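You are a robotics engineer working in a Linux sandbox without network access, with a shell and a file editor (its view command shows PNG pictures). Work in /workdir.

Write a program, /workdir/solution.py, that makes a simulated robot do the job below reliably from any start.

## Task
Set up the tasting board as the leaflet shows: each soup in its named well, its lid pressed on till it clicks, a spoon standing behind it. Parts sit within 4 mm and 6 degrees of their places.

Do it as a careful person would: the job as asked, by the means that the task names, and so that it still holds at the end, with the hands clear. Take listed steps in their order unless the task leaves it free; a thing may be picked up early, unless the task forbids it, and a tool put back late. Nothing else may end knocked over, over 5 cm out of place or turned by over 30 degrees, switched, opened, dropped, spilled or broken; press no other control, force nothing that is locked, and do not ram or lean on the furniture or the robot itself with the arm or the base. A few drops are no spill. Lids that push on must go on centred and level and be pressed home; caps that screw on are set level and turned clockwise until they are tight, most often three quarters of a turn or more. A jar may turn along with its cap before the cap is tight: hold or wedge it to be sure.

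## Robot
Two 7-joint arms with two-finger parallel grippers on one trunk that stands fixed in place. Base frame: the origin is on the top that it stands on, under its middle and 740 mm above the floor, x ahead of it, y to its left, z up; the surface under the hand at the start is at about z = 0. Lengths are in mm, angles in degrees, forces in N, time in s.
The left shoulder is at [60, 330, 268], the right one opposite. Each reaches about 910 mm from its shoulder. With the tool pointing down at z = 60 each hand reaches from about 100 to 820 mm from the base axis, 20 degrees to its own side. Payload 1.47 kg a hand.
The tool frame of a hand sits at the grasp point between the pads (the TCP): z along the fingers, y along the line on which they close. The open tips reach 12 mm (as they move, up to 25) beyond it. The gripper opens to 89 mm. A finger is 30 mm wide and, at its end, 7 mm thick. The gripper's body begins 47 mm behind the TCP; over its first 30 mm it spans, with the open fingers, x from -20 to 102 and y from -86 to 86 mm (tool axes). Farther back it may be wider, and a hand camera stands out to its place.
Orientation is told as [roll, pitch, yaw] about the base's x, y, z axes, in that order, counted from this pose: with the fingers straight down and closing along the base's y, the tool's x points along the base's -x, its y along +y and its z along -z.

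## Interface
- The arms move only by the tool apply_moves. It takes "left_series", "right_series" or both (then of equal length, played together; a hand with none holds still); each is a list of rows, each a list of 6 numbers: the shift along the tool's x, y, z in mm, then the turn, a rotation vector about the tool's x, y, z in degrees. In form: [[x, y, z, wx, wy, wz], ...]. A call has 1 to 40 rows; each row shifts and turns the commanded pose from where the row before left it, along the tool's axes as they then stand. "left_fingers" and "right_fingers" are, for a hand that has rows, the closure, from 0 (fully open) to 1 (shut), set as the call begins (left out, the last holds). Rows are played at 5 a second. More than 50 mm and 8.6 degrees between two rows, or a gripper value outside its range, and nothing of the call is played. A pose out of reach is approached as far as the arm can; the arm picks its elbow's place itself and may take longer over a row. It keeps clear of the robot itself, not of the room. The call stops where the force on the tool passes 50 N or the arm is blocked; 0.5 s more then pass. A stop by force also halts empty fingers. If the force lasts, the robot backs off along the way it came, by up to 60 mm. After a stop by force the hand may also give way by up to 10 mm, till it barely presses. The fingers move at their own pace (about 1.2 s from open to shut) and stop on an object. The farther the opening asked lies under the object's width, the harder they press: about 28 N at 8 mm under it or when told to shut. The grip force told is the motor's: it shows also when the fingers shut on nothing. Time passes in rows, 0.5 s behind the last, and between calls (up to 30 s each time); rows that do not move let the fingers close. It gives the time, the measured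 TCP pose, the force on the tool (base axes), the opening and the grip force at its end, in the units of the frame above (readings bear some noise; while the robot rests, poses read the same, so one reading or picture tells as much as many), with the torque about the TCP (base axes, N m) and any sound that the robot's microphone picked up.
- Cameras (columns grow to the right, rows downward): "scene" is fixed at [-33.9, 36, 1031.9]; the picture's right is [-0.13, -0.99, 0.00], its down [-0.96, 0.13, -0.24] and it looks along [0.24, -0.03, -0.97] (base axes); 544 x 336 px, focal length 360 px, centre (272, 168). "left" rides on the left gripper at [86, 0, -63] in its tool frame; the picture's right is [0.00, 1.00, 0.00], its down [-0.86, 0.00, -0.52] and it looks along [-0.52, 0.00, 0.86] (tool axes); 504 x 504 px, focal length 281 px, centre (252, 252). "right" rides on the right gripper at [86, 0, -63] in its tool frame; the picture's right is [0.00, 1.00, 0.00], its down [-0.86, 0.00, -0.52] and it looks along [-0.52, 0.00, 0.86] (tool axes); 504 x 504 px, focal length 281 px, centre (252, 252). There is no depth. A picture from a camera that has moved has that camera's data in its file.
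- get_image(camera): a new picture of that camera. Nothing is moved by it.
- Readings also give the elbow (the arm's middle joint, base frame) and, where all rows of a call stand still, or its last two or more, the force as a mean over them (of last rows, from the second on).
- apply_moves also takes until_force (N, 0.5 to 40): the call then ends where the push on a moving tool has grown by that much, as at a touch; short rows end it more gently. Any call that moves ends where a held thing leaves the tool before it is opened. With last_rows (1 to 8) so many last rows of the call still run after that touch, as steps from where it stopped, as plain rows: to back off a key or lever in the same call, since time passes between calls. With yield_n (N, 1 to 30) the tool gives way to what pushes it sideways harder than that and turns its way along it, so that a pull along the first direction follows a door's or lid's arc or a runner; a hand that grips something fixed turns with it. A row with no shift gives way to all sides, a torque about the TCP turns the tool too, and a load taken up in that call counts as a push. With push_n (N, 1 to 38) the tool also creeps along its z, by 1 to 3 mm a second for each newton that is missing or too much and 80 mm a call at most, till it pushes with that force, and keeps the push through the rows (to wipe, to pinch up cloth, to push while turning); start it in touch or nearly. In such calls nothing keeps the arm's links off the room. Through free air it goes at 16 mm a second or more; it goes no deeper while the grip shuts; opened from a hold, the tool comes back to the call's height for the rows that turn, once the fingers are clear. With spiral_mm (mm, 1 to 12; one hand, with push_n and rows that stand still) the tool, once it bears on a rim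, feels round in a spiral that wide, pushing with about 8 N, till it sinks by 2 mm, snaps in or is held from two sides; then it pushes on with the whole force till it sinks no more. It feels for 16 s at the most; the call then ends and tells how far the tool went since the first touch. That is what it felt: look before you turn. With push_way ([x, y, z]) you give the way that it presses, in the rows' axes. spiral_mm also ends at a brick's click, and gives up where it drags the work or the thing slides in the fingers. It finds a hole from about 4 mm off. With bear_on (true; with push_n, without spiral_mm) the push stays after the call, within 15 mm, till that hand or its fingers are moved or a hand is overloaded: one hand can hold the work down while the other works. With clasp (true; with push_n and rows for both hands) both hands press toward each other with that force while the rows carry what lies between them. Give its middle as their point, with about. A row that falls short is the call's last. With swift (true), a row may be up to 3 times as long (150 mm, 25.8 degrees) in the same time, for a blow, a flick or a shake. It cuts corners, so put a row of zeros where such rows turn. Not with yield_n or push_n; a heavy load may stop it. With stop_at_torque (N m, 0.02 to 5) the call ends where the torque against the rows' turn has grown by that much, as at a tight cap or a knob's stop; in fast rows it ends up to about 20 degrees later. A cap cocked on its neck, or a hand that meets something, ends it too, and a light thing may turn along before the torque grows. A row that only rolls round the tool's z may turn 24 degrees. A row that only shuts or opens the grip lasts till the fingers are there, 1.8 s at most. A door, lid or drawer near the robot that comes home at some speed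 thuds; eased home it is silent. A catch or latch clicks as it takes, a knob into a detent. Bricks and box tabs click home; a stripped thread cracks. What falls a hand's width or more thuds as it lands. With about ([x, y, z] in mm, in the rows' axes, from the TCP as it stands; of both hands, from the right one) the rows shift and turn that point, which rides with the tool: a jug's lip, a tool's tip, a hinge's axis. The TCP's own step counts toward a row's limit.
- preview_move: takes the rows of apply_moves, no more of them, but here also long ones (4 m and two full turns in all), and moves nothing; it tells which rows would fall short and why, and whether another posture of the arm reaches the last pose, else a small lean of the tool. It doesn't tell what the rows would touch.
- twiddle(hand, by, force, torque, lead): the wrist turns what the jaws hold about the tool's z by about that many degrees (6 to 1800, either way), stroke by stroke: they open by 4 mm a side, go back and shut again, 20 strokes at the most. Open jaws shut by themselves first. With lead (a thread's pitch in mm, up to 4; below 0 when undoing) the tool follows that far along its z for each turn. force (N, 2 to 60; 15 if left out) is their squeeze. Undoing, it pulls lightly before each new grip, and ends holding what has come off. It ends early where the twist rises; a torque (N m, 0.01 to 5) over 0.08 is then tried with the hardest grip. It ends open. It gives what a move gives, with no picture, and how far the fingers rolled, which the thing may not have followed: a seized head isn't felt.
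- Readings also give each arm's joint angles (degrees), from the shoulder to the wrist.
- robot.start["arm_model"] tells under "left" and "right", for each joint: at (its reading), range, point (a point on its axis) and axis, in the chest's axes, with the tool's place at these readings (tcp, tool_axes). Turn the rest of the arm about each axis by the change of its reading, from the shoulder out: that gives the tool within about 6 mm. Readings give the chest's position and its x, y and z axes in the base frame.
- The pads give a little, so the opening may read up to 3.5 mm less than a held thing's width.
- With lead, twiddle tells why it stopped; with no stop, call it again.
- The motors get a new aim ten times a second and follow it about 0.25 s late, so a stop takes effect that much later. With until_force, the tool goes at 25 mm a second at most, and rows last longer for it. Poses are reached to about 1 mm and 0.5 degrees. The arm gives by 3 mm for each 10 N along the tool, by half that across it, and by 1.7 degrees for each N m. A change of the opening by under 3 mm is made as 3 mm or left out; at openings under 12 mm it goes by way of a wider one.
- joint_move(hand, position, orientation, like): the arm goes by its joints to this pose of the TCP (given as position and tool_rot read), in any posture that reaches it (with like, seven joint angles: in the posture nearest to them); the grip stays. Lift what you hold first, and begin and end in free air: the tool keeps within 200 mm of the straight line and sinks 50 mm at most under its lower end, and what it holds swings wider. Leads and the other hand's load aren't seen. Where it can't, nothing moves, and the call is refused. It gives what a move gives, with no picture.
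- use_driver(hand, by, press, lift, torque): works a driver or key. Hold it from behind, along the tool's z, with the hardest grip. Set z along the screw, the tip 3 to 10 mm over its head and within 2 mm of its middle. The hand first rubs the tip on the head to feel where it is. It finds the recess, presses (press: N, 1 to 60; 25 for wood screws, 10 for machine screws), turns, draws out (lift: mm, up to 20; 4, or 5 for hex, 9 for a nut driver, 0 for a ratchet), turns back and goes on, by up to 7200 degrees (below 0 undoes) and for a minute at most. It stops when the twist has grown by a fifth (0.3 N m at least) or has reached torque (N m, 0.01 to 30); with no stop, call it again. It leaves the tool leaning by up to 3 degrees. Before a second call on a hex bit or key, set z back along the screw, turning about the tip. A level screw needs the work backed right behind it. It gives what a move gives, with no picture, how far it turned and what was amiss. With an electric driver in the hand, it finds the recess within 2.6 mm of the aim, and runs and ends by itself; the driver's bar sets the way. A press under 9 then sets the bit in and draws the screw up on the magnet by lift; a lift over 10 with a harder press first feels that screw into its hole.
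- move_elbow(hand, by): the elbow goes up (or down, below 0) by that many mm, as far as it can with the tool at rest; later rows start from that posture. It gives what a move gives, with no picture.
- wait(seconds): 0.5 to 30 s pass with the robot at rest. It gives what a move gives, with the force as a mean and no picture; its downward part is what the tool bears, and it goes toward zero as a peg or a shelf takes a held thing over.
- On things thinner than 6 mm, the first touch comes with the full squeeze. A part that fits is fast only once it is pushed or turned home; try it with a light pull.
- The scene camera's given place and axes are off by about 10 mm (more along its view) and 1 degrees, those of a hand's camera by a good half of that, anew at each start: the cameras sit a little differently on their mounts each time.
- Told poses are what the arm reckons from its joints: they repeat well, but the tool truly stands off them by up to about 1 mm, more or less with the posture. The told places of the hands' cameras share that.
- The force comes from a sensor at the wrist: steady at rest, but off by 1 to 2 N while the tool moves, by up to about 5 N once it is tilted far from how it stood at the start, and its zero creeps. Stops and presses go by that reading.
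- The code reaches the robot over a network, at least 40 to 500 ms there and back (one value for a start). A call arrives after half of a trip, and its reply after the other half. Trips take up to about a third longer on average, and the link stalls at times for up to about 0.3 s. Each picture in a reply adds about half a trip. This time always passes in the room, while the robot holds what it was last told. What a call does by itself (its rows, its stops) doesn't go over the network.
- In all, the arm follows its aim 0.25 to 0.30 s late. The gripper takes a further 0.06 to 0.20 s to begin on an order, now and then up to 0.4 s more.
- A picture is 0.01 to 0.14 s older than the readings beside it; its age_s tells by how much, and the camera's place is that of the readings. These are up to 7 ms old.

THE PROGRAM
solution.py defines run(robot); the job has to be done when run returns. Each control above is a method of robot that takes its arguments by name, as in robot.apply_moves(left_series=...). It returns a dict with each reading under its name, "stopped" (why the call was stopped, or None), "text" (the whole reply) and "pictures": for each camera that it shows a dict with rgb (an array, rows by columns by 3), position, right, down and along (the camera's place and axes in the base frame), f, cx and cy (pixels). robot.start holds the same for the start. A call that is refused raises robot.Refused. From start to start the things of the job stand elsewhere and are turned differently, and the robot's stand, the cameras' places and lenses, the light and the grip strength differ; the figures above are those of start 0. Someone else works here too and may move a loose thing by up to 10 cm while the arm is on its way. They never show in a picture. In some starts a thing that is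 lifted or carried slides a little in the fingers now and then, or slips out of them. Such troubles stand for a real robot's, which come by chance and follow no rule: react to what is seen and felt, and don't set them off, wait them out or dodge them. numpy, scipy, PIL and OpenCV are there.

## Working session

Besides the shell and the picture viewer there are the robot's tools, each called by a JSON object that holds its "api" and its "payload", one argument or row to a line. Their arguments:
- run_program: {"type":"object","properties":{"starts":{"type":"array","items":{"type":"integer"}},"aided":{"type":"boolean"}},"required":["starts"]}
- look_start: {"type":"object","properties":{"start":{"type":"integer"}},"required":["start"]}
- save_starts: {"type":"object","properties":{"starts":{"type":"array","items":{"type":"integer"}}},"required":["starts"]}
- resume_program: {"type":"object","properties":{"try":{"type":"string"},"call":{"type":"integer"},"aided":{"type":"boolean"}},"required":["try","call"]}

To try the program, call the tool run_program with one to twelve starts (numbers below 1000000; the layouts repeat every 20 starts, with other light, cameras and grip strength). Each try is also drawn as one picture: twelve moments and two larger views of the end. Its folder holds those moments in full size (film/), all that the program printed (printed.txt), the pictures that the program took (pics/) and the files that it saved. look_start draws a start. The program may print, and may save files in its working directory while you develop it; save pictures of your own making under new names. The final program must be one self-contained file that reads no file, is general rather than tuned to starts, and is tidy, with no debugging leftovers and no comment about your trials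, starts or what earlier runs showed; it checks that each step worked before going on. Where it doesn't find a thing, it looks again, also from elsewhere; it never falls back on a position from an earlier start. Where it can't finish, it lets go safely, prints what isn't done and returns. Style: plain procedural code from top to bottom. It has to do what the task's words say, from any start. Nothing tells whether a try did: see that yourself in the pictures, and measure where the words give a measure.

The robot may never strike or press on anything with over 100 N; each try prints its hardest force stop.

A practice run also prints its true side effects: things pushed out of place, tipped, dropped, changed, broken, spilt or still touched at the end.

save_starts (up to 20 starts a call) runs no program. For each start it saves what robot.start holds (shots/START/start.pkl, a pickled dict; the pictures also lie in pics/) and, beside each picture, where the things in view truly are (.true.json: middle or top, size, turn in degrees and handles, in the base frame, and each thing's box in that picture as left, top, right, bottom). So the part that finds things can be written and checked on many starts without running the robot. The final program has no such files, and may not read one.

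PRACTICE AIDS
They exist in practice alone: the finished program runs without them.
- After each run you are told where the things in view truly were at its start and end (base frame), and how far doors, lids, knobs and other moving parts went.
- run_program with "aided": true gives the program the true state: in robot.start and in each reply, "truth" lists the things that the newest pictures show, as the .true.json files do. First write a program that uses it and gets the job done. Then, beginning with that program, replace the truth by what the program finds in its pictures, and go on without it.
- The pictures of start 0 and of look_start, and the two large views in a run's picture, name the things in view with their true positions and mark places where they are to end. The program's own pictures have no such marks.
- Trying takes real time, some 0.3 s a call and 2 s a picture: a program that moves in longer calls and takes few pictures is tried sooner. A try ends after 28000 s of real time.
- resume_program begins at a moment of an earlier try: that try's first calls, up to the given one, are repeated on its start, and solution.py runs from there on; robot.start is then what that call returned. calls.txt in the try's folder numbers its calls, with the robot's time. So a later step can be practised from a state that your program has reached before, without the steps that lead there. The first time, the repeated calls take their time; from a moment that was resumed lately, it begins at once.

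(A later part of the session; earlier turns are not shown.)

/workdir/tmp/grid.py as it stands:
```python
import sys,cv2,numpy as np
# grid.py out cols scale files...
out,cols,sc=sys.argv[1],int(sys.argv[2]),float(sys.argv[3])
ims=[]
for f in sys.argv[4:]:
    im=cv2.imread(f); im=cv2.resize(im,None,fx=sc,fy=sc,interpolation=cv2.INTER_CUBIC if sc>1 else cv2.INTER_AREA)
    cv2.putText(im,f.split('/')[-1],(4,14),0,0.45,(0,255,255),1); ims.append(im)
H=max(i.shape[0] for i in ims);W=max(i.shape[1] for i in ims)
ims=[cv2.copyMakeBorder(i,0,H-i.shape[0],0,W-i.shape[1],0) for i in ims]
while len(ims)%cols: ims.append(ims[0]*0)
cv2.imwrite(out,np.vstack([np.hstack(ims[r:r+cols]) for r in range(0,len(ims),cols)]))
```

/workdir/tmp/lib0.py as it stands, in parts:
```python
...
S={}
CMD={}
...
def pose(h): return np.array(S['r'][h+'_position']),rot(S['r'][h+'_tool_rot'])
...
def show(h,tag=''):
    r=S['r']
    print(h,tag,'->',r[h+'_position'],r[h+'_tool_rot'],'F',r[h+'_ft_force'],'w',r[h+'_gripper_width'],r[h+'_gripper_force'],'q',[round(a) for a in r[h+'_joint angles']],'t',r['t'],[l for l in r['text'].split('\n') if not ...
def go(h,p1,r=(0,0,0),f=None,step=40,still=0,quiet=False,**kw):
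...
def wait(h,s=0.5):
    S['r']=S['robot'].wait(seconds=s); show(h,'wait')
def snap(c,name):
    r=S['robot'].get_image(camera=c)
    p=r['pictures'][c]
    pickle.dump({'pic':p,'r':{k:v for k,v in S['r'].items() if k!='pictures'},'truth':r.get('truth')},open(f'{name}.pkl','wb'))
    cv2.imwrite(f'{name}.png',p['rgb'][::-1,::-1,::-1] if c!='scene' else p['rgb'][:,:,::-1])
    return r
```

View /workdir/tmp/a.png

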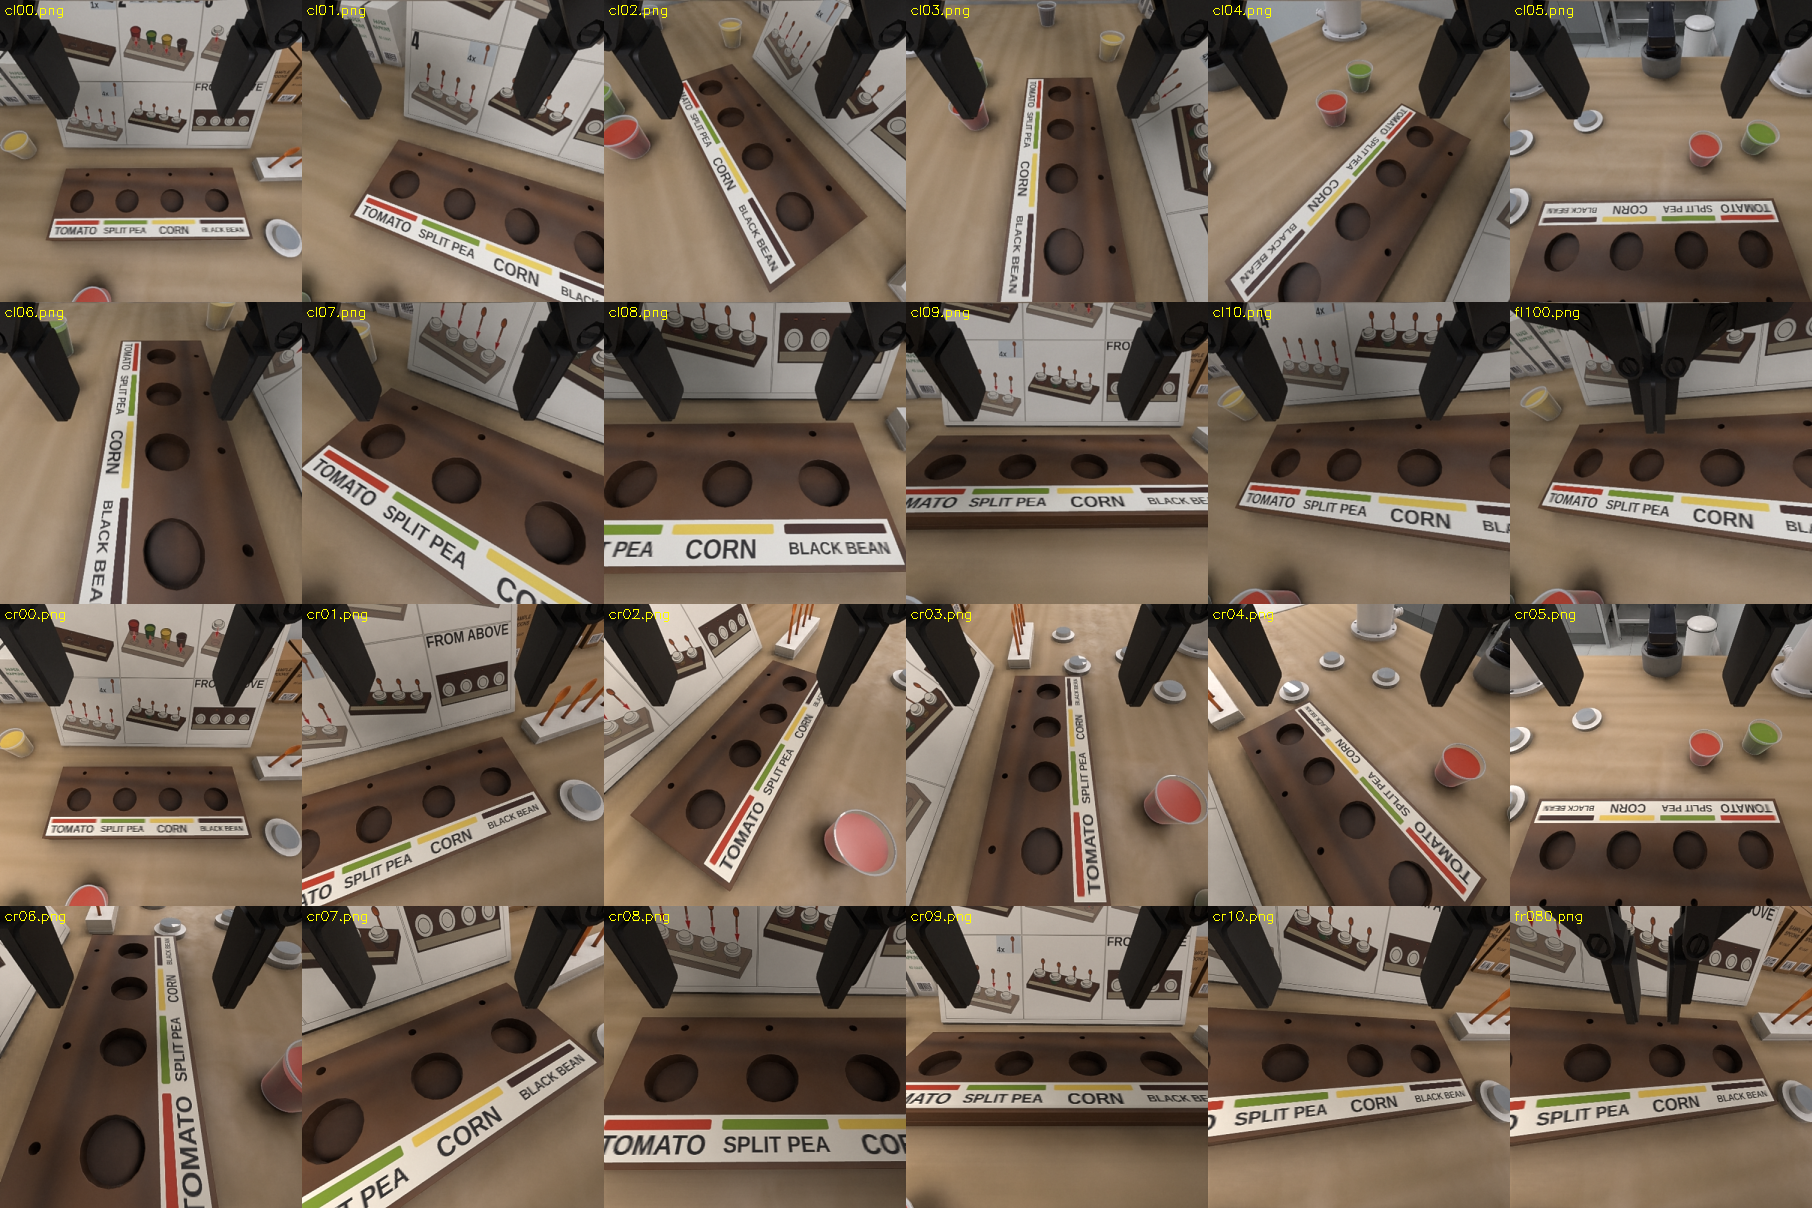

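```bash
cd /workdir; cat > tmp/vis.py <<'E'
import numpy as np, pickle, cv2
from scipy.spatial.transform import Rotation as Rot
def load(f): return pickle.load(open(f,'rb'))
def cam(p,cal=None):
    R=np.array([p['right'],p['down'],p['along']],float).T
    u,_,vt=np.linalg.svd(R);R=u@vt
    c=np.array(p['position'],float);f=p['f'];k=0
    if cal is not None:
        c=c+R@cal[:3];R=R@Rot.from_rotvec(np.radians(cal[3:6])).as_matrix()
        if len(cal)>6: f=f*(1+cal[6]);k=cal[7]
    return c,R,f,p['cx']-0.5,p['cy']-0.5,k
def proj(C,P):
    c,R,f,cx,cy,k=C
    q=(np.asarray(P,float)-c)@R
    z=np.maximum(q[...,2],1e-3)
    x=q[...,0]/z;y=q[...,1]/z;d=1+k*(x*x+y*y)
    return np.stack([cx+f*x*d,cy+f*y*d],-1)
def rect(p,C,x0,x1,y0,y1,z,s):
    xs=np.arange(x1,x0,-1/s);ys=np.arange(y1,y0,-1/s)
    X,Y=np.meshgrid(xs,ys,indexing='ij')
    uv=proj(C,np.stack([X,Y,X*0+z],-1)).astype(np.float32)
    return cv2.remap(p['rgb'],uv[...,0],uv[...,1],cv2.INTER_CUBIC)
E
cat > tmp/t1.py <<'E'
import sys;sys.path.insert(0,'tmp')
from vis import *
ims=[]
for n in ('cl00','cr05'):
    p=load(f'runs/005_start1/{n}.pkl')['pic']
    im=rect(p,cam(p),419-80,419+80,-8-180,-8+180,23,4)[:,:,::-1].copy()
    for v in range(-180,181,20):
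        cv2.line(im,((180-v)*4,0),((180-v)*4,12),(0,255,0));cv2.putText(im,str(v),((180-v)*4-10,25),0,0.4,(0,255,0))
    for v in range(-80,81,10):
        cv2.line(im,(0,(80-v)*4),(12,(80-v)*4),(0,255,0));cv2.putText(im,str(v),(14,(80-v)*4+4),0,0.4,(0,255,0))
    ims.append(im)
cv2.imwrite('tmp/a.png',np.vstack(ims))
E
python3 tmp/t1.py
```

```text
(no output)
```

View /workdir/tmp/a.png

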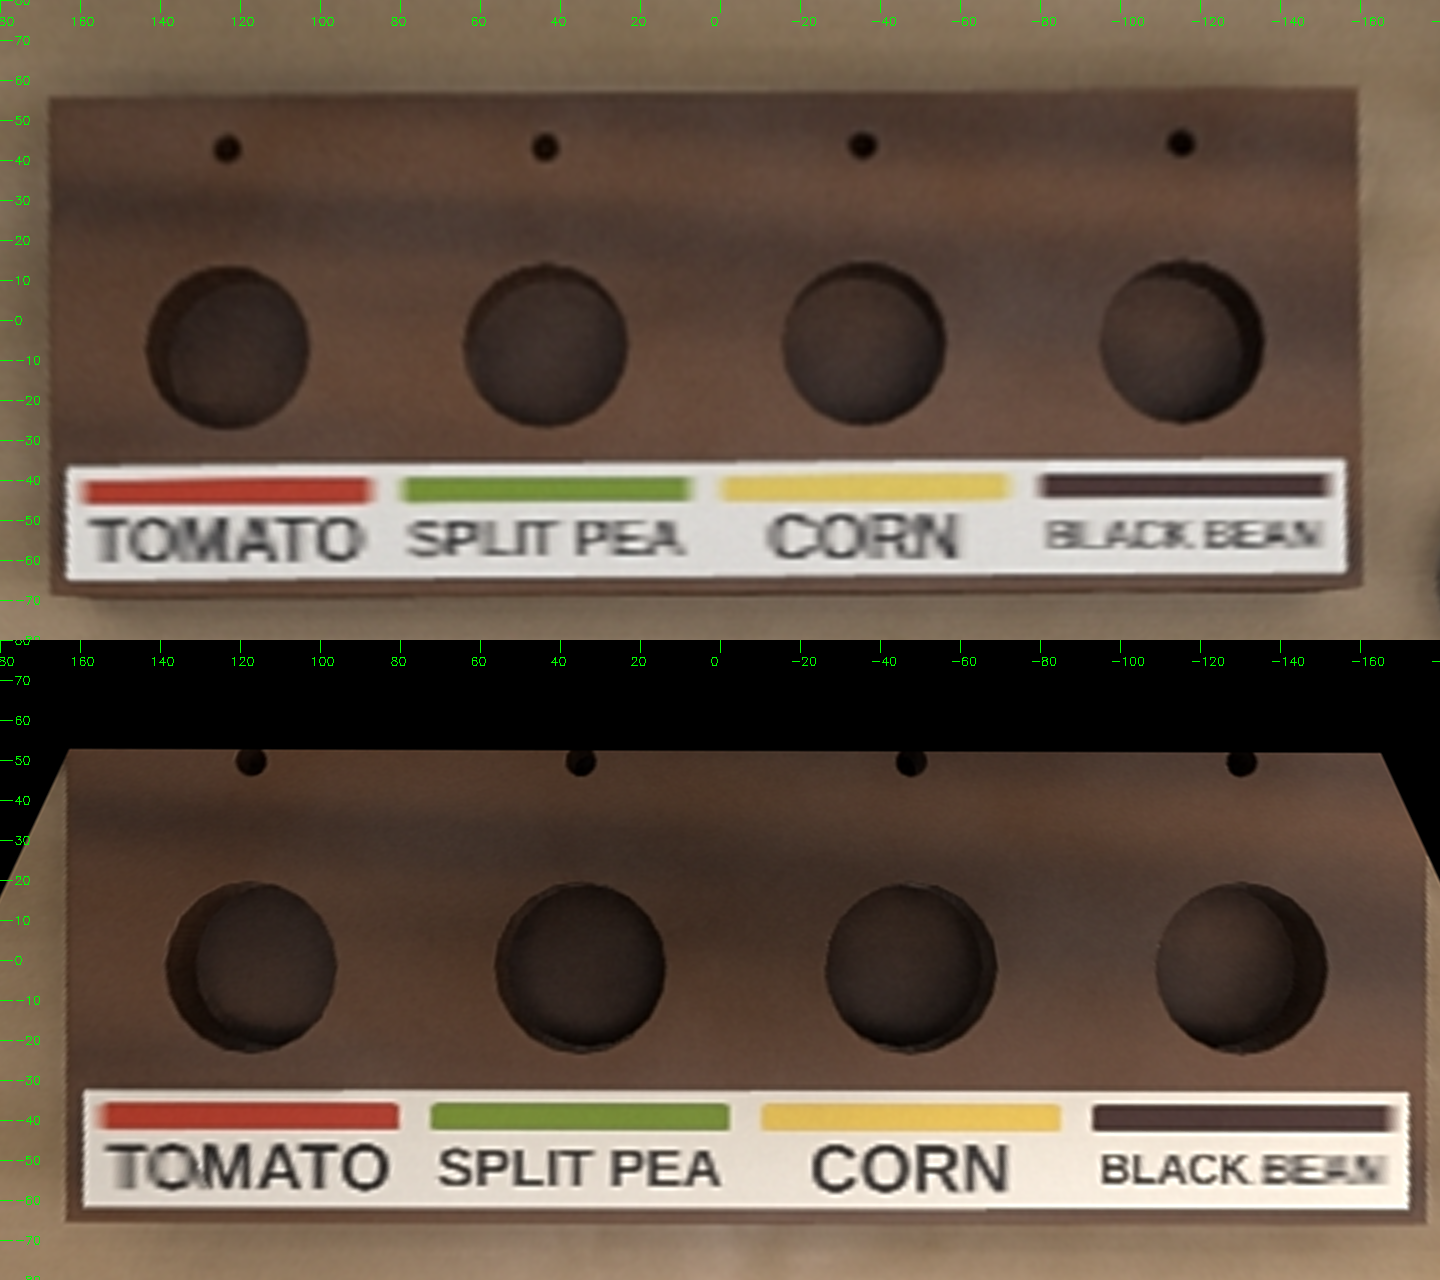

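```bash
cd /workdir; cat > tmp/ba.py <<'E'
import sys;sys.path.insert(0,'tmp')
from vis import *
from scipy.optimize import least_squares
from scipy.ndimage import map_coordinates, gaussian_filter
np.set_printoptions(precision=3,suppress=True,linewidth=150)
names=['pitch','wx','wr','hx','hr','sx0','sx1','sy','sz','zb','bx1','by']
g0=np.array([80,0,20.7,50,3.7,-58.5,-30,161,0.3,23,63,165.])
def model(g):
    pitch,wx,wr,hx,hr,sx0,sx1,sy,sz,zb,bx1,by=g
    P=[];N=[];K=[]
    for i in (-1.5,-.5,.5,1.5):
        for x,r,n,k in ((wx,wr,24,0),(hx,hr,12,1)):
            for a in np.arange(n)*2*np.pi/n:
                d=np.array([np.cos(a),np.sin(a),0]);P.append([x,i*pitch,zb]+r*d);N.append(d);K.append(k)
    for y in np.linspace(-155,155,32):
        P+= [[sx0,y,zb+sz],[sx1,y,zb+sz]];N+=[[1,0,0],[-1,0,0]];K+=[2,2]
    for x in np.linspace(-55,-34,8):
        P+= [[x,sy,zb+sz],[x,-sy,zb+sz]];N+=[[0,-1,0],[0,1,0]];K+=[3,3]
    return np.array(P,float),np.array(N,float),np.array(K)
def place(P,b,vec=False):
    R=Rot.from_euler('z',b[2],degrees=True).as_matrix()
    return P@R.T+(0 if vec else np.array([b[0],b[1],0]))
def edges(L,C,P,N,reach):
    uv=proj(C,P);t=proj(C,P+0.1*np.cross(N,[0,0,1]))-uv;d=proj(C,P+0.1*N)-uv
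    n=np.stack([t[:,1],-t[:,0]],1);n/=np.linalg.norm(n,axis=1)[:,None]+1e-12;n*=np.sign((n*d).sum(1))[:,None]
    s=np.arange(-reach-1,reach+1.01,0.25)
    Q=uv[:,None]+s[None,:,None]*n[:,None]
    v=map_coordinates(L,[Q[...,1],Q[...,0]],order=3,mode='nearest',prefilter=False)
    g=v[:,4:]-v[:,:-4];ss=s[2:-2]
    k=np.clip(g.argmax(1),1,len(ss)-2);i=np.arange(len(k))
    a,b,c=g[i,k-1],g[i,k],g[i,k+1]
    off=ss[k]+0.25*np.clip(0.5*(a-c)/(a-2*b+c-1e-9),-1,1)
    ok=(b>2.5)&(np.abs(off)<reach)&(uv.min(1)>5)&(uv.max(1)<498)
    ok&=~((uv[:,1]>300)&(np.abs(uv[:,0]-252)>95))
    return uv+off[:,None]*n,n,ok
if __name__=='__main__':
  V=[]
  for h in 'lr':
    for k in range(11):
        p=load(f'runs/005_start1/c{h}{k:02d}.pkl')['pic'];V.append((h=='r',p,p['rgb'].astype(float).mean(2)))
  cal=np.zeros((2,8));b=np.array([419,-8,0.]);g=g0.copy()
  D=np.zeros((len(V),3))
  for it,reach in enumerate((9,9,6,4,3,2,2,2)):
    P,N,K=model(g);obs=[]
    for j,(h,p,L) in enumerate(V):
        obs.append(edges(L,cam(p,cal[int(h)]),place(P,b)+D[j],place(N,b,1),reach))
    free=it>=4
    def res(x,det=False):
        cal=x[:16].reshape(2,8);b=x[16:19];g=x[19:31];D=x[31:].reshape(-1,3)
        P,_,_=model(g);W=place(P,b);out=[]
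        for j,((h,p,L),(q,n,ok)) in enumerate(zip(V,obs)):
            out.append((((proj(cam(p,cal[int(h)]),W+D[j])-q)*n).sum(1))[ok]/0.3)
        if det: return out
        return np.concatenate(out+[(g-g0)*(0.5 if free else 100),cal[:,6:].ravel()*(10 if free else 1e5),D.ravel()*(10 if free else 100)])
    x=least_squares(res,np.r_[cal.ravel(),b,g,D.ravel()],loss='cauchy' if it>2 else 'soft_l1',x_scale='jac',max_nfev=15).x
    cal=x[:16].reshape(2,8);b=x[16:19];g=x[19:31];D=x[31:].reshape(-1,3)
    print(it,np.median(np.abs(np.concatenate(res(x,1))))*.3)
  print(cal,b,dict(zip(names,g.round(2))));print(D.T)
  pickle.dump((cal,b,g),open('tmp/cal1.pkl','wb'))
E
time python3 tmp/ba.py
```

```text
0 0.3456390760766098
1 0.1434675830453326
2 0.1428237314849122
3 0.12326022683901883
4 0.1200165013379003
5 0.11988620518052978
6 0.12273059266983405
7 0.11784533733565075
[[-3.461  2.287  0.525 -0.474 -0.19   0.372  0.    -0.   ]
 [-4.889 -4.794  6.156  0.113 -0.143 -0.101 -0.    -0.001]] [418.226  -8.185  -0.069] {'pitch': np.float64(79.98), 'wx': np.float64(-0.15), 'wr': np.float64(20.68), 'hx': np.float64(49.88), 'hr': np.float64(3.56), 'sx0': np.float64(-58.23), 'sx1': np.float64(-29.94), 'sy': np.float64(160.2), 'sz': np.float64(0.48), 'zb': np.float64(22.6), 'bx1': np.float64(63.0), 'by': np.float64(165.0)}
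[[ 0.012 -0.281 -0.076  0.252  0.     0.036  0.179 -0.01  -0.075  0.001 -0.257  0.082  0.327  0.139  0.009  0.511  0.841  0.031 -0.107 -0.26  -0.088
  -0.01 ]
 [ 0.176  0.278  0.197  0.057  0.137  0.296  0.003  0.223 -0.038 -0.013  0.002 -0.5   -0.292  0.012 -0.083 -0.213 -0.304  0.     0.26  -0.515 -0.139
  -0.124]
 [ 0.046 -0.035 -0.097 -0.024  0.154 -0.183  0.245  0.171 -0.238  0.166 -0.022  0.031  0.104  0.044 -0.06  -0.113  0.139 -0.105 -0.098  0.218 -0.042
   0.025]]
real	0m18.011s
user	0m26.316s
sys	0m0.215s
```

```bash
cd /workdir; cat tmp/lib0.py > solution.py; cat >> solution.py <<'E'
def tr(name,near):
    t=[x for x in S['r']['truth'] if name in x['name']]
    x=min(t,key=lambda x:np.hypot(x['centre'][0]-near[0],x['centre'][1]-near[1]))
    print('   TRUE',x['name'],x['centre'],x['yaw'],x['tilt'],x['foot_top_z'],x['size'])
def cl(w): return 1-w/88.8
def run(robot):
    S['robot']=robot;S['r']=robot.start
    bx,by=418.3,-8.2
    go('right',[380,-250,200],(0,0,-60))
    h='left';r=(0,0,90)
    go(h,[275,66,150],r);snap(h,'cupA')
    go(h,[275,66,95],r,f=cl(72));snap(h,'cupB')
    go(h,[275,66,50],r,step=15);snap(h,'cupC')
    go(h,[275,66,50],r,f=cl(46),still=4);snap(h,'cupD')
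    go(h,[275,66,110],r,step=15);snap(h,'cupE');tr('tomato',[0,0])
    go(h,[bx,by+120,110],r,step=15);snap(h,'cupF')
    go(h,[bx,by+120,80],r,step=15);snap(h,'cupG');tr('tomato',[0,0])
    go(h,[bx,by+120,50],r,step=3,until_force=3);wait(h);snap(h,'cupH');tr('tomato',[0,0])
    p=pose(h)[0]
    go(h,p,r,f=cl(70),still=3);tr('tomato',[0,0])
    go(h,[bx,by+120,130],r);snap(h,'cupI')
    go(h,[380,300,200],(0,0,60))
    h='right';r=(0,0,-90)
    go(h,[359,-233,120],r);snap(h,'lidA')
    go(h,[359,-233,70],r,f=cl(60));snap(h,'lidB')
    go(h,[359,-233,45],r,f=cl(44),still=2);snap(h,'lidC')
    go(h,[359,-233,25],r,step=2,until_force=3);wait(h)
    p=pose(h)[0]
    go(h,[359,-233,p[2]+1.5],r)
    go(h,[359,-233,p[2]+1.5],r,f=cl(28),still=4);snap(h,'lidD')
    go(h,[359,-233,130],r);snap(h,'lidE');tr('lid',[359,-233])
    go(h,[bx,by+120,130],r);snap(h,'lidF')
    go(h,[bx,by+120,95],r);snap(h,'lidG');tr('lid',[bx,by+120])
    go(h,[bx,by+120,70],r,step=2,until_force=3);wait(h);tr('lid',[bx,by+120]);snap(h,'lidH')
    for k in range(9):
        p=(CMD.get(h) or pose(h))[0]
        go(h,p-[0,0,1.3],r,still=2);tr('lid',[bx,by+120])
        if S['r'][h+'_ft_force'][2]>32:break
    snap(h,'lidI')
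    p=pose(h)[0];CMD.pop(h,None)
    go(h,p+[0,0,8],r)
    go(h,p+[0,0,8],r,f=cl(60),still=3)
    go(h,[bx,by+120,160],r);snap(h,'lidJ');tr('lid',[bx,by+120]);tr('tomato',[0,0])
    r=(0,0,-89)
    go(h,[483,-247,160],r,f=cl(30));snap(h,'spA')
    go(h,[483,-247,88],r,step=20);snap(h,'spB')
    go(h,[483,-247,88],r,f=1,still=4);snap(h,'spC');tr('tasting spoon',[483,-247])
    go(h,[483,-247,150],r,step=10);snap(h,'spD');tr('tasting spoon',[483,-247])
    r=(0,0,-90)
    go(h,[bx+50,by-40,130],r);snap(h,'spE');tr('tasting spoon',[bx+50,by-40])
    go('left',[400,40,110],(0,0,0))
    go(h,[bx+50,by-40,110],r);snap(h,'spF');snap('left','spFl')
    go(h,[bx+50,by-40,80],r,step=2,until_force=3);wait(h);snap(h,'spG');tr('tasting spoon',[bx+50,by-40])
    p=pose(h)[0];CMD.pop(h,None)
    go(h,p,r,f=cl(25),still=3);tr('tasting spoon',[bx+50,by-40])
    go(h,p+[0,0,60],r);snap(h,'spH');snap('left','spHl');tr('tasting spoon',[bx+50,by-40])
    print()
    print('.'*1500)
E
```

```text
(no output)
```

{"api": "run_program", "payload": {
  "starts": [1],
  "aided": true
}}

```text
start 1: the program ran to its end; ended at 109 s after 77 calls; force stops 0; side effects: none; picture: runs/006_start1/film.png
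truly, at the start (base frame, mm): tomato soup sample middle [275.0, 66.0, 23.0], turned -79.0 degrees; split pea soup sample middle [253.0, 165.0, 23.0], turned 76.0 degrees; corn soup sample middle [534.0, 266.0, 23.0], turned -172.0 degrees; black bean soup sample middle [389.0, 441.0, 23.0], turned 91.0 degrees; tasting spoon middle [483.0, -247.0, 52.0], turned -89.0 degrees; tasting spoon middle [484.0, -291.0, 52.0], turned -89.0 degrees; tasting spoon middle [485.0, -335.0, 52.0], turned -89.0 degrees; tasting spoon middle [485.0, -379.0, 52.0], turned -89.0 degrees; dome lid middle [191.0, -149.0, 9.0], turned 54.0 degrees; dome lid middle [242.0, -271.0, 9.0], turned 144.0 degrees; dome lid middle [359.0, -233.0, 9.0], turned -65.0 degrees; dome lid middle [387.0, -367.0, 9.0], turned 106.0 degrees; spoon block middle [484.0, -313.0, 11.0], turned -89.0 degrees; leaflet middle [637.0, -26.0, 133.0], turned -91.0 degrees; tasting board middle [419.0, -8.0, 12.0], turned -90.0 degrees; napkin carton middle [733.0, 292.0, 58.0], turned -92.0 degrees
truly, at the end (base frame, mm): tomato soup sample middle [418.0, 113.0, 32.0], turned -79.0 degrees; split pea soup sample middle [253.0, 165.0, 23.0], turned 76.0 degrees; corn soup sample middle [534.0, 266.0, 23.0], turned -172.0 degrees; tasting spoon middle [469.0, -48.0, 55.0], turned -93.0 degrees; tasting spoon middle [484.0, -291.0, 52.0], turned -89.0 degrees; tasting spoon middle [485.0, -335.0, 52.0], turned -89.0 degrees; tasting spoon middle [485.0, -379.0, 52.0], turned -89.0 degrees; dome lid middle [191.0, -149.0, 9.0], turned 54.0 degrees; dome lid middle [242.0, -271.0, 9.0], turned 144.0 degrees; dome lid middle [418.0, 113.0, 58.0], turned -64.0 degrees; tasting board middle [419.0, -8.0, 12.0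], turned -90.0 degrees; leaflet middle [637.0, -26.0, 133.0], turned -91.0 degrees; spoon block middle [484.0, -313.0, 11.0], turned -89.0 degrees; spoon carton middle [733.0, -308.0, 58.0], turned -88.0 degrees; spoon carton middle [727.0, -368.0, 58.0], turned -91.0 degrees; napkin carton middle [733.0, 292.0, 58.0], turned -92.0 degrees
1, 45, -63] t 98.9 []
right [468.3, -48.2, 80.0] -> [468.5, -48.4, 84.2] [0.2, -0.1, -89.9] F [0.0, 0.3, 0.3] w 5.6 26.8 q [62, 19, -28, 121, 13, 43, -64] t 103.1 ["stopped in row 11 (right hand): the force on the tool changed by as much as was asked; the commanded pose now lies on the row's line, as far along as the tool got"]
right wait -> [468.5, -48.5, 84.2] [0.1, -0.1, -89.9] F [-0.6, 0.3, -0.1] w 5.6 27.1 q [62, 19, -28, 121, 13, 43, -64] t 104.5 []
   TRUE tasting spoon [468.0, -48.0, 55.0] -93.0 0 [9.0, 100.0] [19.0, 6.0, 91.0]
right [468.5, -48.5, 84.2] -> [468.5, -48.5, 84.2] [0.2, -0.1, -89.9] F [-0.3, 0.1, 0.1] w 24.8 0.1 q [62, 19, -28, 121, 13, 43, -64] t 106.8 []
   TRUE tasting spoon [469.0, -48.0, 55.0] -93.0 0 [9.0, 100.0] [19.0, 6.0, 91.0]
right [468.5, -48.5, 144.2] -> [467.4, -48.8, 143.8] [-0.1, 0.2, -89.9] F [-0.4, 0.3, -0.4] w 24.8 0.0 q [63, 12, -29, 119, 8, 51, -61] t 108.0 []
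   TRUE tasting spoon [469.0, -48.0, 55.0] -93.0 0 [9.0, 100.0] [19.0, 6.0, 91.0]

............................................................................................................................................................................................................................................................................................................................................................................................................................................................................................................................................................................................................................................................................................................................................................................................................................................................................................................................................................................................................................................................................................................................................................................................................................................................................................................................................................................................................................................................................................................................................................
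```

```bash
cd /workdir; R=runs/006_start1; sed 's/ q \[[^]]*\]//; s/^\(left\|right\) \[[^]]*\] ->//' $R/printed.txt | cut -c1-260 | head -66; python3 tmp/grid.py tmp/a.png 6 0.65 $R/cup{B,C,D,E,G,H}.png $R/lid{B,C,D,E,G,J}.png $R/sp{A,C,D,F,Fl,Hl}.png
```

```text
 [379.4, -250.5, 199.3] [-0.1, 0.0, -60.2] F [-0.1, 0.1, 0.0] w 88.8 0.0 t 2.5 []
 [275.0, 65.8, 150.4] [0.0, 0.1, 90.3] F [-0.3, 0.4, -0.1] w 88.8 0.1 t 6.1 []
 [275.1, 65.2, 95.1] [0.0, 0.2, 90.1] F [0.3, 0.5, 0.2] w 72.0 0.0 t 8.0 []
 [274.6, 65.6, 50.0] [0.1, 0.2, 90.1] F [0.1, 0.4, 0.3] w 72.0 0.0 t 10.1 []
 [274.8, 65.6, 50.5] [0.0, 0.2, 90.1] F [0.0, 0.2, 0.7] w 49.6 18.2 t 12.9 []
 [274.8, 65.5, 110.5] [0.0, 0.3, 90.1] F [0.2, 0.1, -0.7] w 49.6 17.8 t 15.2 []
   TRUE tomato soup sample [275.0, 67.0, 83.0] -79.0 0 [60.0, 105.0] [51.0, 51.0, 45.0]
 [418.0, 112.1, 110.1] [0.0, 0.2, 90.2] F [0.0, 0.1, -0.3] w 49.6 18.1 t 18.8 []
 [417.9, 111.5, 79.9] [0.0, 0.3, 90.1] F [-0.2, -0.1, -0.5] w 49.6 17.3 t 20.8 []
   TRUE tomato soup sample [418.0, 113.0, 52.0] -79.0 0 [30.0, 75.0] [51.0, 51.0, 45.0]
 [418.0, 111.8, 59.3] [0.0, 0.3, 90.1] F [0.1, 0.1, 0.3] w 49.6 17.9 t 24.2 ["stopped in row 9 (left hand): the force on the tool changed by as much as was asked; the commanded pose now lies on the row's line, as far along as the tool got"]
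left wait -> [418.0, 111.8, 59.3] [0.0, 0.3, 90.1] F [-0.1, 0.2, 0.0] w 49.6 17.9 t 25.6 []
   TRUE tomato soup sample [418.0, 113.0, 32.0] -79.0 0 [9.0, 54.0] [51.0, 51.0, 45.0]
 [418.1, 111.7, 59.3] [0.1, -0.2, 90.1] F [0.4, 0.0, 0.1] w 69.6 0.1 t 27.9 []
   TRUE tomato soup sample [418.0, 113.0, 32.0] -79.0 0 [9.0, 54.0] [51.0, 51.0, 45.0]
 [417.5, 111.9, 130.3] [0.0, -0.2, 90.1] F [0.2, 0.0, 0.5] w 69.6 0.0 t 29.1 []
 [380.1, 299.5, 201.0] [-0.1, -0.4, 59.9] F [0.1, 0.0, 0.1] w 69.6 0.2 t 31.9 []
 [358.5, -233.1, 119.7] [-0.3, -0.3, -90.2] F [0.0, 0.0, -0.1] w 88.8 0.2 t 33.9 []
 [358.7, -233.8, 69.7] [-0.2, -0.2, -90.1] F [-0.3, 0.1, 0.1] w 60.0 0.2 t 36.3 []
 [359.0, -233.8, 45.1] [-0.2, -0.2, -90.1] F [-0.2, 0.1, 0.0] w 44.0 0.1 t 38.4 []
 [358.6, -233.6, 33.1] [-0.2, -0.2, -90.1] F [0.0, 0.1, 0.3] w 44.0 0.1 t 41.5 ["stopped in row 8 (right hand): the force on the tool changed by as much as was asked; the commanded pose now lies on the row's line, as far along as the tool got"]
right wait -> [358.6, -233.6, 33.1] [-0.2, -0.2, -90.1] F [0.1, -0.1, 0.3] w 44.0 0.1 t 42.9 []
 [358.7, -233.5, 34.2] [0.3, 0.0, -90.1] F [-0.1, -0.1, 0.0] w 44.0 0.0 t 44.0 []
 [358.7, -233.5, 34.1] [0.3, -0.1, -90.1] F [-0.1, -0.1, 0.3] w 36.8 21.7 t 46.3 []
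 [358.6, -233.1, 130.0] [0.2, 0.0, -90.1] F [0.0, 0.0, 0.5] w 36.8 21.5 t 48.4 []
   TRUE dome lid [359.0, -231.0, 105.0] -65.0 0 [96.0, 114.0] [57.0, 57.0, 18.0]
 [417.8, 110.6, 130.6] [0.2, 0.0, -90.1] F [-0.1, -0.2, 0.1] w 36.8 21.7 t 52.5 []
 [417.3, 112.5, 96.8] [0.2, 0.0, -90.0] F [-0.1, 0.0, -0.3] w 36.8 21.4 t 55.0 []
   TRUE dome lid [417.0, 114.0, 72.0] -65.0 0 [62.0, 81.0] [57.0, 57.0, 18.0]
 [418.0, 112.0, 85.8] [0.1, 0.0, -90.1] F [-0.2, -0.7, 0.4] w 36.8 21.2 t 58.0 ["stopped in row 8 (right hand): the force on the tool changed by as much as was asked; the commanded pose now lies on the row's line, as far along as the tool got"]
right wait -> [418.1, 112.2, 86.0] [0.2, 0.0, -90.0] F [0.1, -0.5, 0.2] w 36.8 21.5 t 59.3 []
   TRUE dome lid [418.0, 114.0, 61.0] -65.0 1 [51.0, 71.0] [57.0, 57.0, 18.0]
 [418.0, 112.2, 83.8] [0.2, 0.0, -90.0] F [-0.3, -0.1, 0.1] w 36.8 20.8 t 62.1 []
   TRUE dome lid [418.0, 114.0, 59.0] -65.0 1 [49.0, 68.0] [57.0, 57.0, 18.0]
 [418.1, 112.2, 83.7] [0.2, 0.1, -90.1] F [-0.5, -0.4, 2.3] w 36.8 21.5 t 63.6 []
   TRUE dome lid [418.0, 114.0, 58.0] -65.0 1 [49.0, 68.0] [57.0, 57.0, 18.0]
 [418.3, 112.2, 83.6] [0.2, 0.1, -90.1] F [-0.8, -0.9, 4.2] w 36.8 21.4 t 65.2 []
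   TRUE dome lid [418.0, 114.0, 58.0] -65.0 1 [49.0, 68.0] [57.0, 57.0, 18.0]
 [418.4, 112.2, 83.6] [0.1, 0.1, -90.1] F [-1.7, -2.1, 6.1] w 36.8 21.5 t 66.7 []
   TRUE dome lid [418.0, 114.0, 58.0] -65.0 1 [49.0, 68.0] [57.0, 57.0, 18.0]
 [418.4, 112.3, 83.5] [0.1, 0.1, -90.1] F [-2.4, -2.7, 8.4] w 36.8 21.6 t 68.1 []
   TRUE dome lid [418.0, 114.0, 58.0] -65.0 1 [49.0, 68.0] [57.0, 57.0, 18.0]
 [418.4, 112.1, 83.4] [0.1, 0.2, -90.1] F [-2.6, -3.8, 11.0] w 36.8 21.6 t 69.7 []
   TRUE dome lid [419.0, 114.0, 58.0] -65.0 1 [49.0, 68.0] [57.0, 57.0, 18.0]
 [418.7, 111.8, 83.5] [-0.1, 0.2, -90.0] F [-4.3, -5.3, 13.6] w 36.8 21.8 t 71.2 []
   TRUE dome lid [419.0, 114.0, 58.0] -65.0 1 [48.0, 68.0] [57.0, 57.0, 18.0]
 [418.6, 111.7, 83.4] [0.0, 0.2, -90.1] F [-3.7, -5.6, 14.8] w 36.8 21.6 t 72.6 []
   TRUE dome lid [419.0, 114.0, 58.0] -65.0 1 [49.0, 68.0] [57.0, 57.0, 18.0]
 [418.6, 111.7, 83.3] [0.0, 0.2, -90.1] F [-4.2, -6.1, 16.4] w 36.8 22.2 t 74.1 []
   TRUE dome lid [419.0, 114.0, 58.0] -65.0 1 [48.0, 68.0] [57.0, 57.0, 18.0]
 [418.2, 111.7, 83.6] [0.2, 0.3, -90.1] F [-0.1, -0.9, 4.6] w 36.8 20.7 t 75.8 []
 [418.0, 112.0, 83.6] [0.0, 0.1, -90.0] F [-0.3, 0.0, 0.0] w 59.6 0.0 t 78.4 []
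 [417.8, 111.4, 150.8] [0.1, 0.1, -90.0] F [-0.3, 0.3, -0.3] w 59.6 0.0 t 79.7 []
   TRUE dome lid [418.0, 113.0, 58.0] -64.0 0 [49.0, 67.0] [57.0, 57.0, 18.0]
   TRUE tomato soup sample [418.0, 113.0, 32.0] -79.0 0 [9.0, 54.0] [51.0, 51.0, 45.0]
 [482.9, -247.2, 151.2] [0.1, -0.2, -88.8] F [-0.1, 0.0, 0.0] w 29.6 0.0 t 83.2 []
 [483.6, -247.1, 79.0] [-0.1, -0.2, -88.8] F [-0.2, 0.0, 0.4] w 29.6 0.1 t 85.4 []
 [483.4, -247.2, 79.2] [-0.1, -0.2, -88.8] F [-0.2, -0.1, -0.1] w 6.0 26.4 t 88.6 []
   TRUE tasting spoon [483.0, -247.0, 52.0] -89.0 0 [6.0, 97.0] [19.0, 6.0, 91.0]
 [483.4, -247.1, 141.6] [-0.1, -0.2, -88.9] F [0.3, 0.2, 0.3] w 6.0 27.4 t 91.5 []
   TRUE tasting spoon [483.0, -247.0, 114.0] -89.0 0 [69.0, 160.0] [19.0, 6.0, 91.0]
 [468.4, -48.2, 120.7] [0.1, -0.2, -90.0] F [-0.4, 0.2, -0.2] w 5.6 26.3 t 94.2 []
   TRUE tasting spoon [468.0, -48.0, 91.0] -93.0 0 [46.0, 137.0] [19.0, 6.0, 91.0]
 [399.8, 39.2, 109.1] [0.4, -0.5, -0.3] F [-0.2, -0.1, -0.1] w 69.6 0.0 t 97.6 []
 [467.6, -48.5, 101.2] [0.2, -0.1, -89.9] F [-0.2, 0.1, 0.2] w 5.6 26.9 t 98.9 []
 [468.5, -48.4, 84.2] [0.2, -0.1, -89.9] F [0.0, 0.3, 0.3] w 5.6 26.8 t 103.1 ["stopped in row 11 (right hand): the force on the tool changed by as much as was asked; the commanded pose now lies on the row's line, as far along as the tool got"]
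```

View /workdir/tmp/a.png

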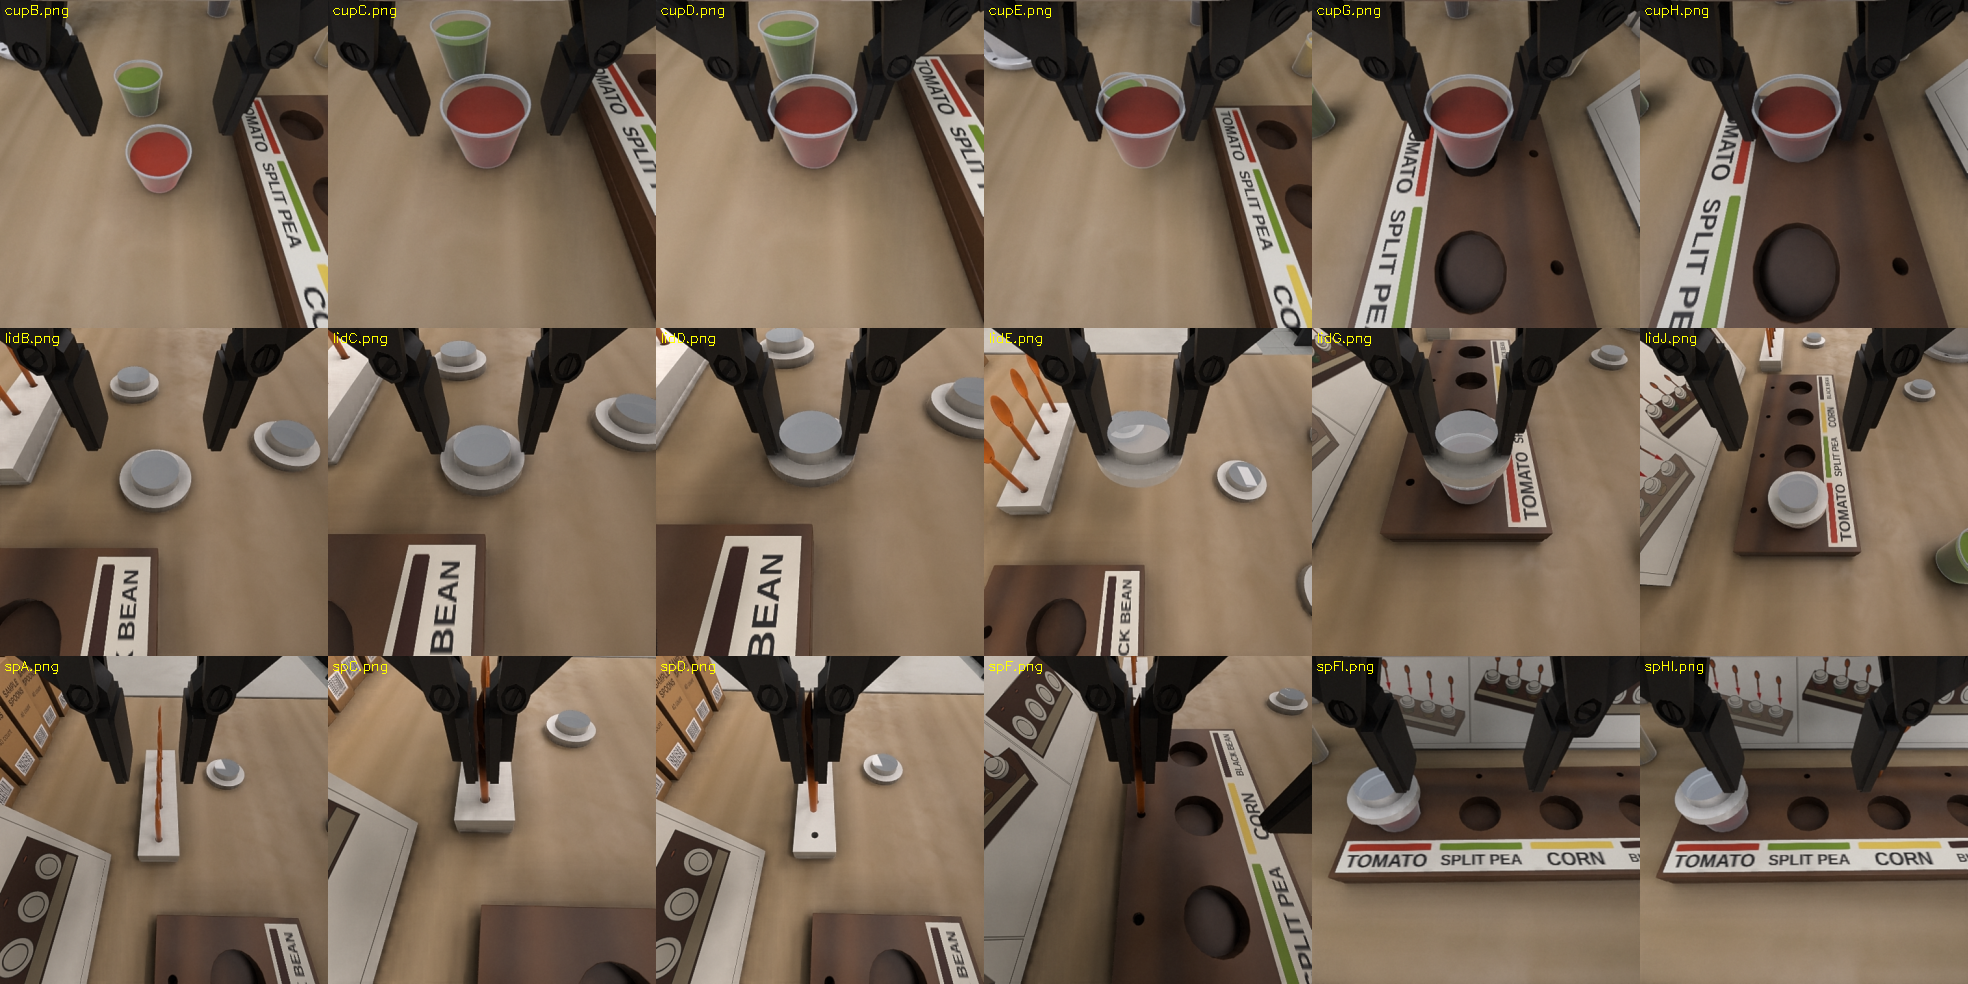

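```bash
cd /workdir; grep -n "" runs/006_start1/calls.txt | sed -n 38,44p; cat tmp/lib0.py > solution.py; cat >> solution.py <<'E'
def tr(name,near):
    t=[x for x in S['r']['truth'] if name in x['name']]
    x=min(t,key=lambda x:np.hypot(x['centre'][0]-near[0],x['centre'][1]-near[1]))
    print('   TRUE',x['name'],x['centre'],x['yaw'],x['tilt'],x['foot_top_z'],x['size'])
def cl(w): return 1-w/88.8
def run(robot):
    S['robot']=robot;S['r']=robot.start
    bx,by=418.3,-8.2
    h='right';r=(0,0,-90)
    wait(h)
    for n in (10,15,20,25,30,34,38):
        S['r']=robot.apply_moves(right_series=[[0]*6]*6,push_n=n);show(h,n);tr('lid',[bx,by+120])
        if 'click' in S['r']['text']:print(S['r'].keys())
    wait(h)
    snap(h,'lidI')
    S['r']=robot.apply_moves(right_series=[[0]*6]*3,right_fingers=cl(60));show(h)
    S['r']=robot.apply_moves(right_series=[[0,0,-20,0,0,0]]*3);show(h)
    snap(h,'lidJ');tr('lid',[bx,by+120]);tr('tomato',[0,0])
    print('.'*1500)
E
```

```text
38:38 55.0 s apply_moves
39:39 55.3 s get_image
40:40 58.0 s apply_moves
41:41 59.3 s wait
42:42 59.7 s get_image
43:43 62.1 s apply_moves
44:44 63.6 s apply_moves
```

{"api": "resume_program", "payload": {
  "try": "runs/006_start1",
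  "call": 41,
  "aided": true
}}

```text
start 1: the program ran to its end; ended at 83 s after 13 calls; force stops 0; side effects: none; picture: runs/007_start1/film.png
truly, at the start (base frame, mm): tomato soup sample middle [275.0, 66.0, 23.0], turned -79.0 degrees; split pea soup sample middle [253.0, 165.0, 23.0], turned 76.0 degrees; corn soup sample middle [534.0, 266.0, 23.0], turned -172.0 degrees; black bean soup sample middle [389.0, 441.0, 23.0], turned 91.0 degrees; tasting spoon middle [483.0, -247.0, 52.0], turned -89.0 degrees; tasting spoon middle [484.0, -291.0, 52.0], turned -89.0 degrees; tasting spoon middle [485.0, -335.0, 52.0], turned -89.0 degrees; tasting spoon middle [485.0, -379.0, 52.0], turned -89.0 degrees; dome lid middle [191.0, -149.0, 9.0], turned 54.0 degrees; dome lid middle [242.0, -271.0, 9.0], turned 144.0 degrees; dome lid middle [359.0, -233.0, 9.0], turned -65.0 degrees; dome lid middle [387.0, -367.0, 9.0], turned 106.0 degrees; spoon block middle [484.0, -313.0, 11.0], turned -89.0 degrees; leaflet middle [637.0, -26.0, 133.0], turned -91.0 degrees; tasting board middle [419.0, -8.0, 12.0], turned -90.0 degrees; napkin carton middle [733.0, 292.0, 58.0], turned -92.0 degrees
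truly, at the end (base frame, mm): tomato soup sample middle [418.0, 113.0, 32.0], turned -79.0 degrees; split pea soup sample middle [253.0, 165.0, 23.0], turned 76.0 degrees; corn soup sample middle [534.0, 266.0, 23.0], turned -172.0 degrees; black bean soup sample middle [389.0, 441.0, 23.0], turned 91.0 degrees; tasting spoon middle [483.0, -247.0, 52.0], turned -89.0 degrees; tasting spoon middle [485.0, -335.0, 52.0], turned -89.0 degrees; tasting spoon middle [485.0, -379.0, 52.0], turned -89.0 degrees; dome lid middle [191.0, -149.0, 9.0], turned 54.0 degrees; dome lid middle [242.0, -271.0, 9.0], turned 144.0 degrees; dome lid middle [418.0, 113.0, 57.0], turned -65.0 degrees; dome lid middle [387.0, -367.0, 9.0], turned 106.0 degrees; tasting board middle [419.0, -8.0, 12.0], turned -90.0 degrees; leaflet middle [637.0, -26.0, 133.0], turned -91.0 degrees; napkin carton middle [733.0, 292.0, 58.0], turned -92.0 degrees; napkin carton middle [727.0, 352.0, 58.0], turned -88.0 degrees; napkin carton middle [727.0, 412.0, 58.0], turned -92.0 degrees
 [47.0, 67.0] [57.0, 57.0, 18.0]
right 34 -> [419.3, 111.8, 81.8] [-0.2, -0.1, -90.1] F [-11.2, -15.7, 33.3] w 36.8 22.2 q [69, 31, -21, 103, 14, 50, -48] t 73.3 []
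   TRUE dome lid [419.0, 113.0, 57.0] -65.0 1 [47.0, 67.0] [57.0, 57.0, 18.0]
right 38 -> [419.5, 111.9, 81.4] [-0.3, -0.1, -90.1] F [-12.3, -17.2, 36.9] w 36.8 22.0 q [69, 31, -20, 102, 14, 50, -48] t 75.4 []
   TRUE dome lid [419.0, 113.0, 57.0] -65.0 1 [47.0, 66.0] [57.0, 57.0, 18.0]
right wait -> [419.5, 111.9, 81.4] [-0.3, -0.1, -90.1] F [-12.4, -17.2, 37.0] w 36.8 22.3 q [69, 31, -20, 102, 14, 50, -48] t 76.8 []
right  -> [418.7, 110.8, 80.8] [0.2, 0.0, -90.1] F [-0.1, 0.0, 0.1] w 59.6 0.1 q [69, 30, -20, 103, 13, 49, -48] t 81.1 []
right  -> [418.3, 110.9, 120.2] [0.2, 0.0, -90.1] F [-0.2, 0.1, 0.0] w 59.6 0.1 q [69, 27, -21, 102, 11, 54, -46] t 82.6 []
   TRUE dome lid [418.0, 113.0, 57.0] -65.0 0 [48.0, 66.0] [57.0, 57.0, 18.0]
   TRUE tomato soup sample [418.0, 113.0, 32.0] -79.0 0 [9.0, 54.0] [51.0, 51.0, 45.0]
............................................................................................................................................................................................................................................................................................................................................................................................................................................................................................................................................................................................................................................................................................................................................................................................................................................................................................................................................................................................................................................................................................................................................................................................................................................................................................................................................................................................................................................................................................................................................................
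```

```bash
cd /workdir; R=runs/007_start1; sed 's/ q \[[^]]*\]//' $R/printed.txt | cut -c1-460 | head -14
```

```text
right wait -> [418.1, 112.0, 86.0] [0.2, 0.0, -90.0] F [0.0, -0.5, 0.3] w 36.8 21.3 t 60.6 []
right 10 -> [418.6, 112.3, 83.5] [0.2, 0.1, -90.1] F [-2.1, -3.6, 9.2] w 36.8 21.6 t 62.8 []
   TRUE dome lid [418.0, 114.0, 58.0] -65.0 1 [49.0, 68.0] [57.0, 57.0, 18.0]
right 15 -> [418.8, 112.3, 83.4] [0.1, 0.1, -90.1] F [-4.3, -6.1, 14.7] w 36.8 21.7 t 64.9 []
   TRUE dome lid [419.0, 114.0, 58.0] -65.0 1 [48.0, 68.0] [57.0, 57.0, 18.0]
right 20 -> [419.0, 112.4, 83.2] [0.0, 0.0, -90.1] F [-6.0, -9.6, 20.8] w 36.8 21.7 t 67.1 []
   TRUE dome lid [419.0, 114.0, 58.0] -65.0 1 [48.0, 68.0] [57.0, 57.0, 18.0]
right 25 -> [419.0, 111.7, 82.3] [-0.1, 0.0, -90.1] F [-7.8, -11.7, 24.3] w 36.8 21.4 t 69.1 ['heard: snap']
   TRUE dome lid [419.0, 113.0, 57.0] -65.0 1 [47.0, 67.0] [57.0, 57.0, 18.0]
right 30 -> [419.2, 111.8, 82.2] [-0.2, 0.0, -90.1] F [-9.7, -14.1, 29.8] w 36.8 21.4 t 71.2 []
   TRUE dome lid [419.0, 114.0, 57.0] -65.0 1 [47.0, 67.0] [57.0, 57.0, 18.0]
right 34 -> [419.3, 111.8, 81.8] [-0.2, -0.1, -90.1] F [-11.2, -15.7, 33.3] w 36.8 22.2 t 73.3 []
   TRUE dome lid [419.0, 113.0, 57.0] -65.0 1 [47.0, 67.0] [57.0, 57.0, 18.0]
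right 38 -> [419.5, 111.9, 81.4] [-0.3, -0.1, -90.1] F [-12.3, -17.2, 36.9] w 36.8 22.0 t 75.4 []
```

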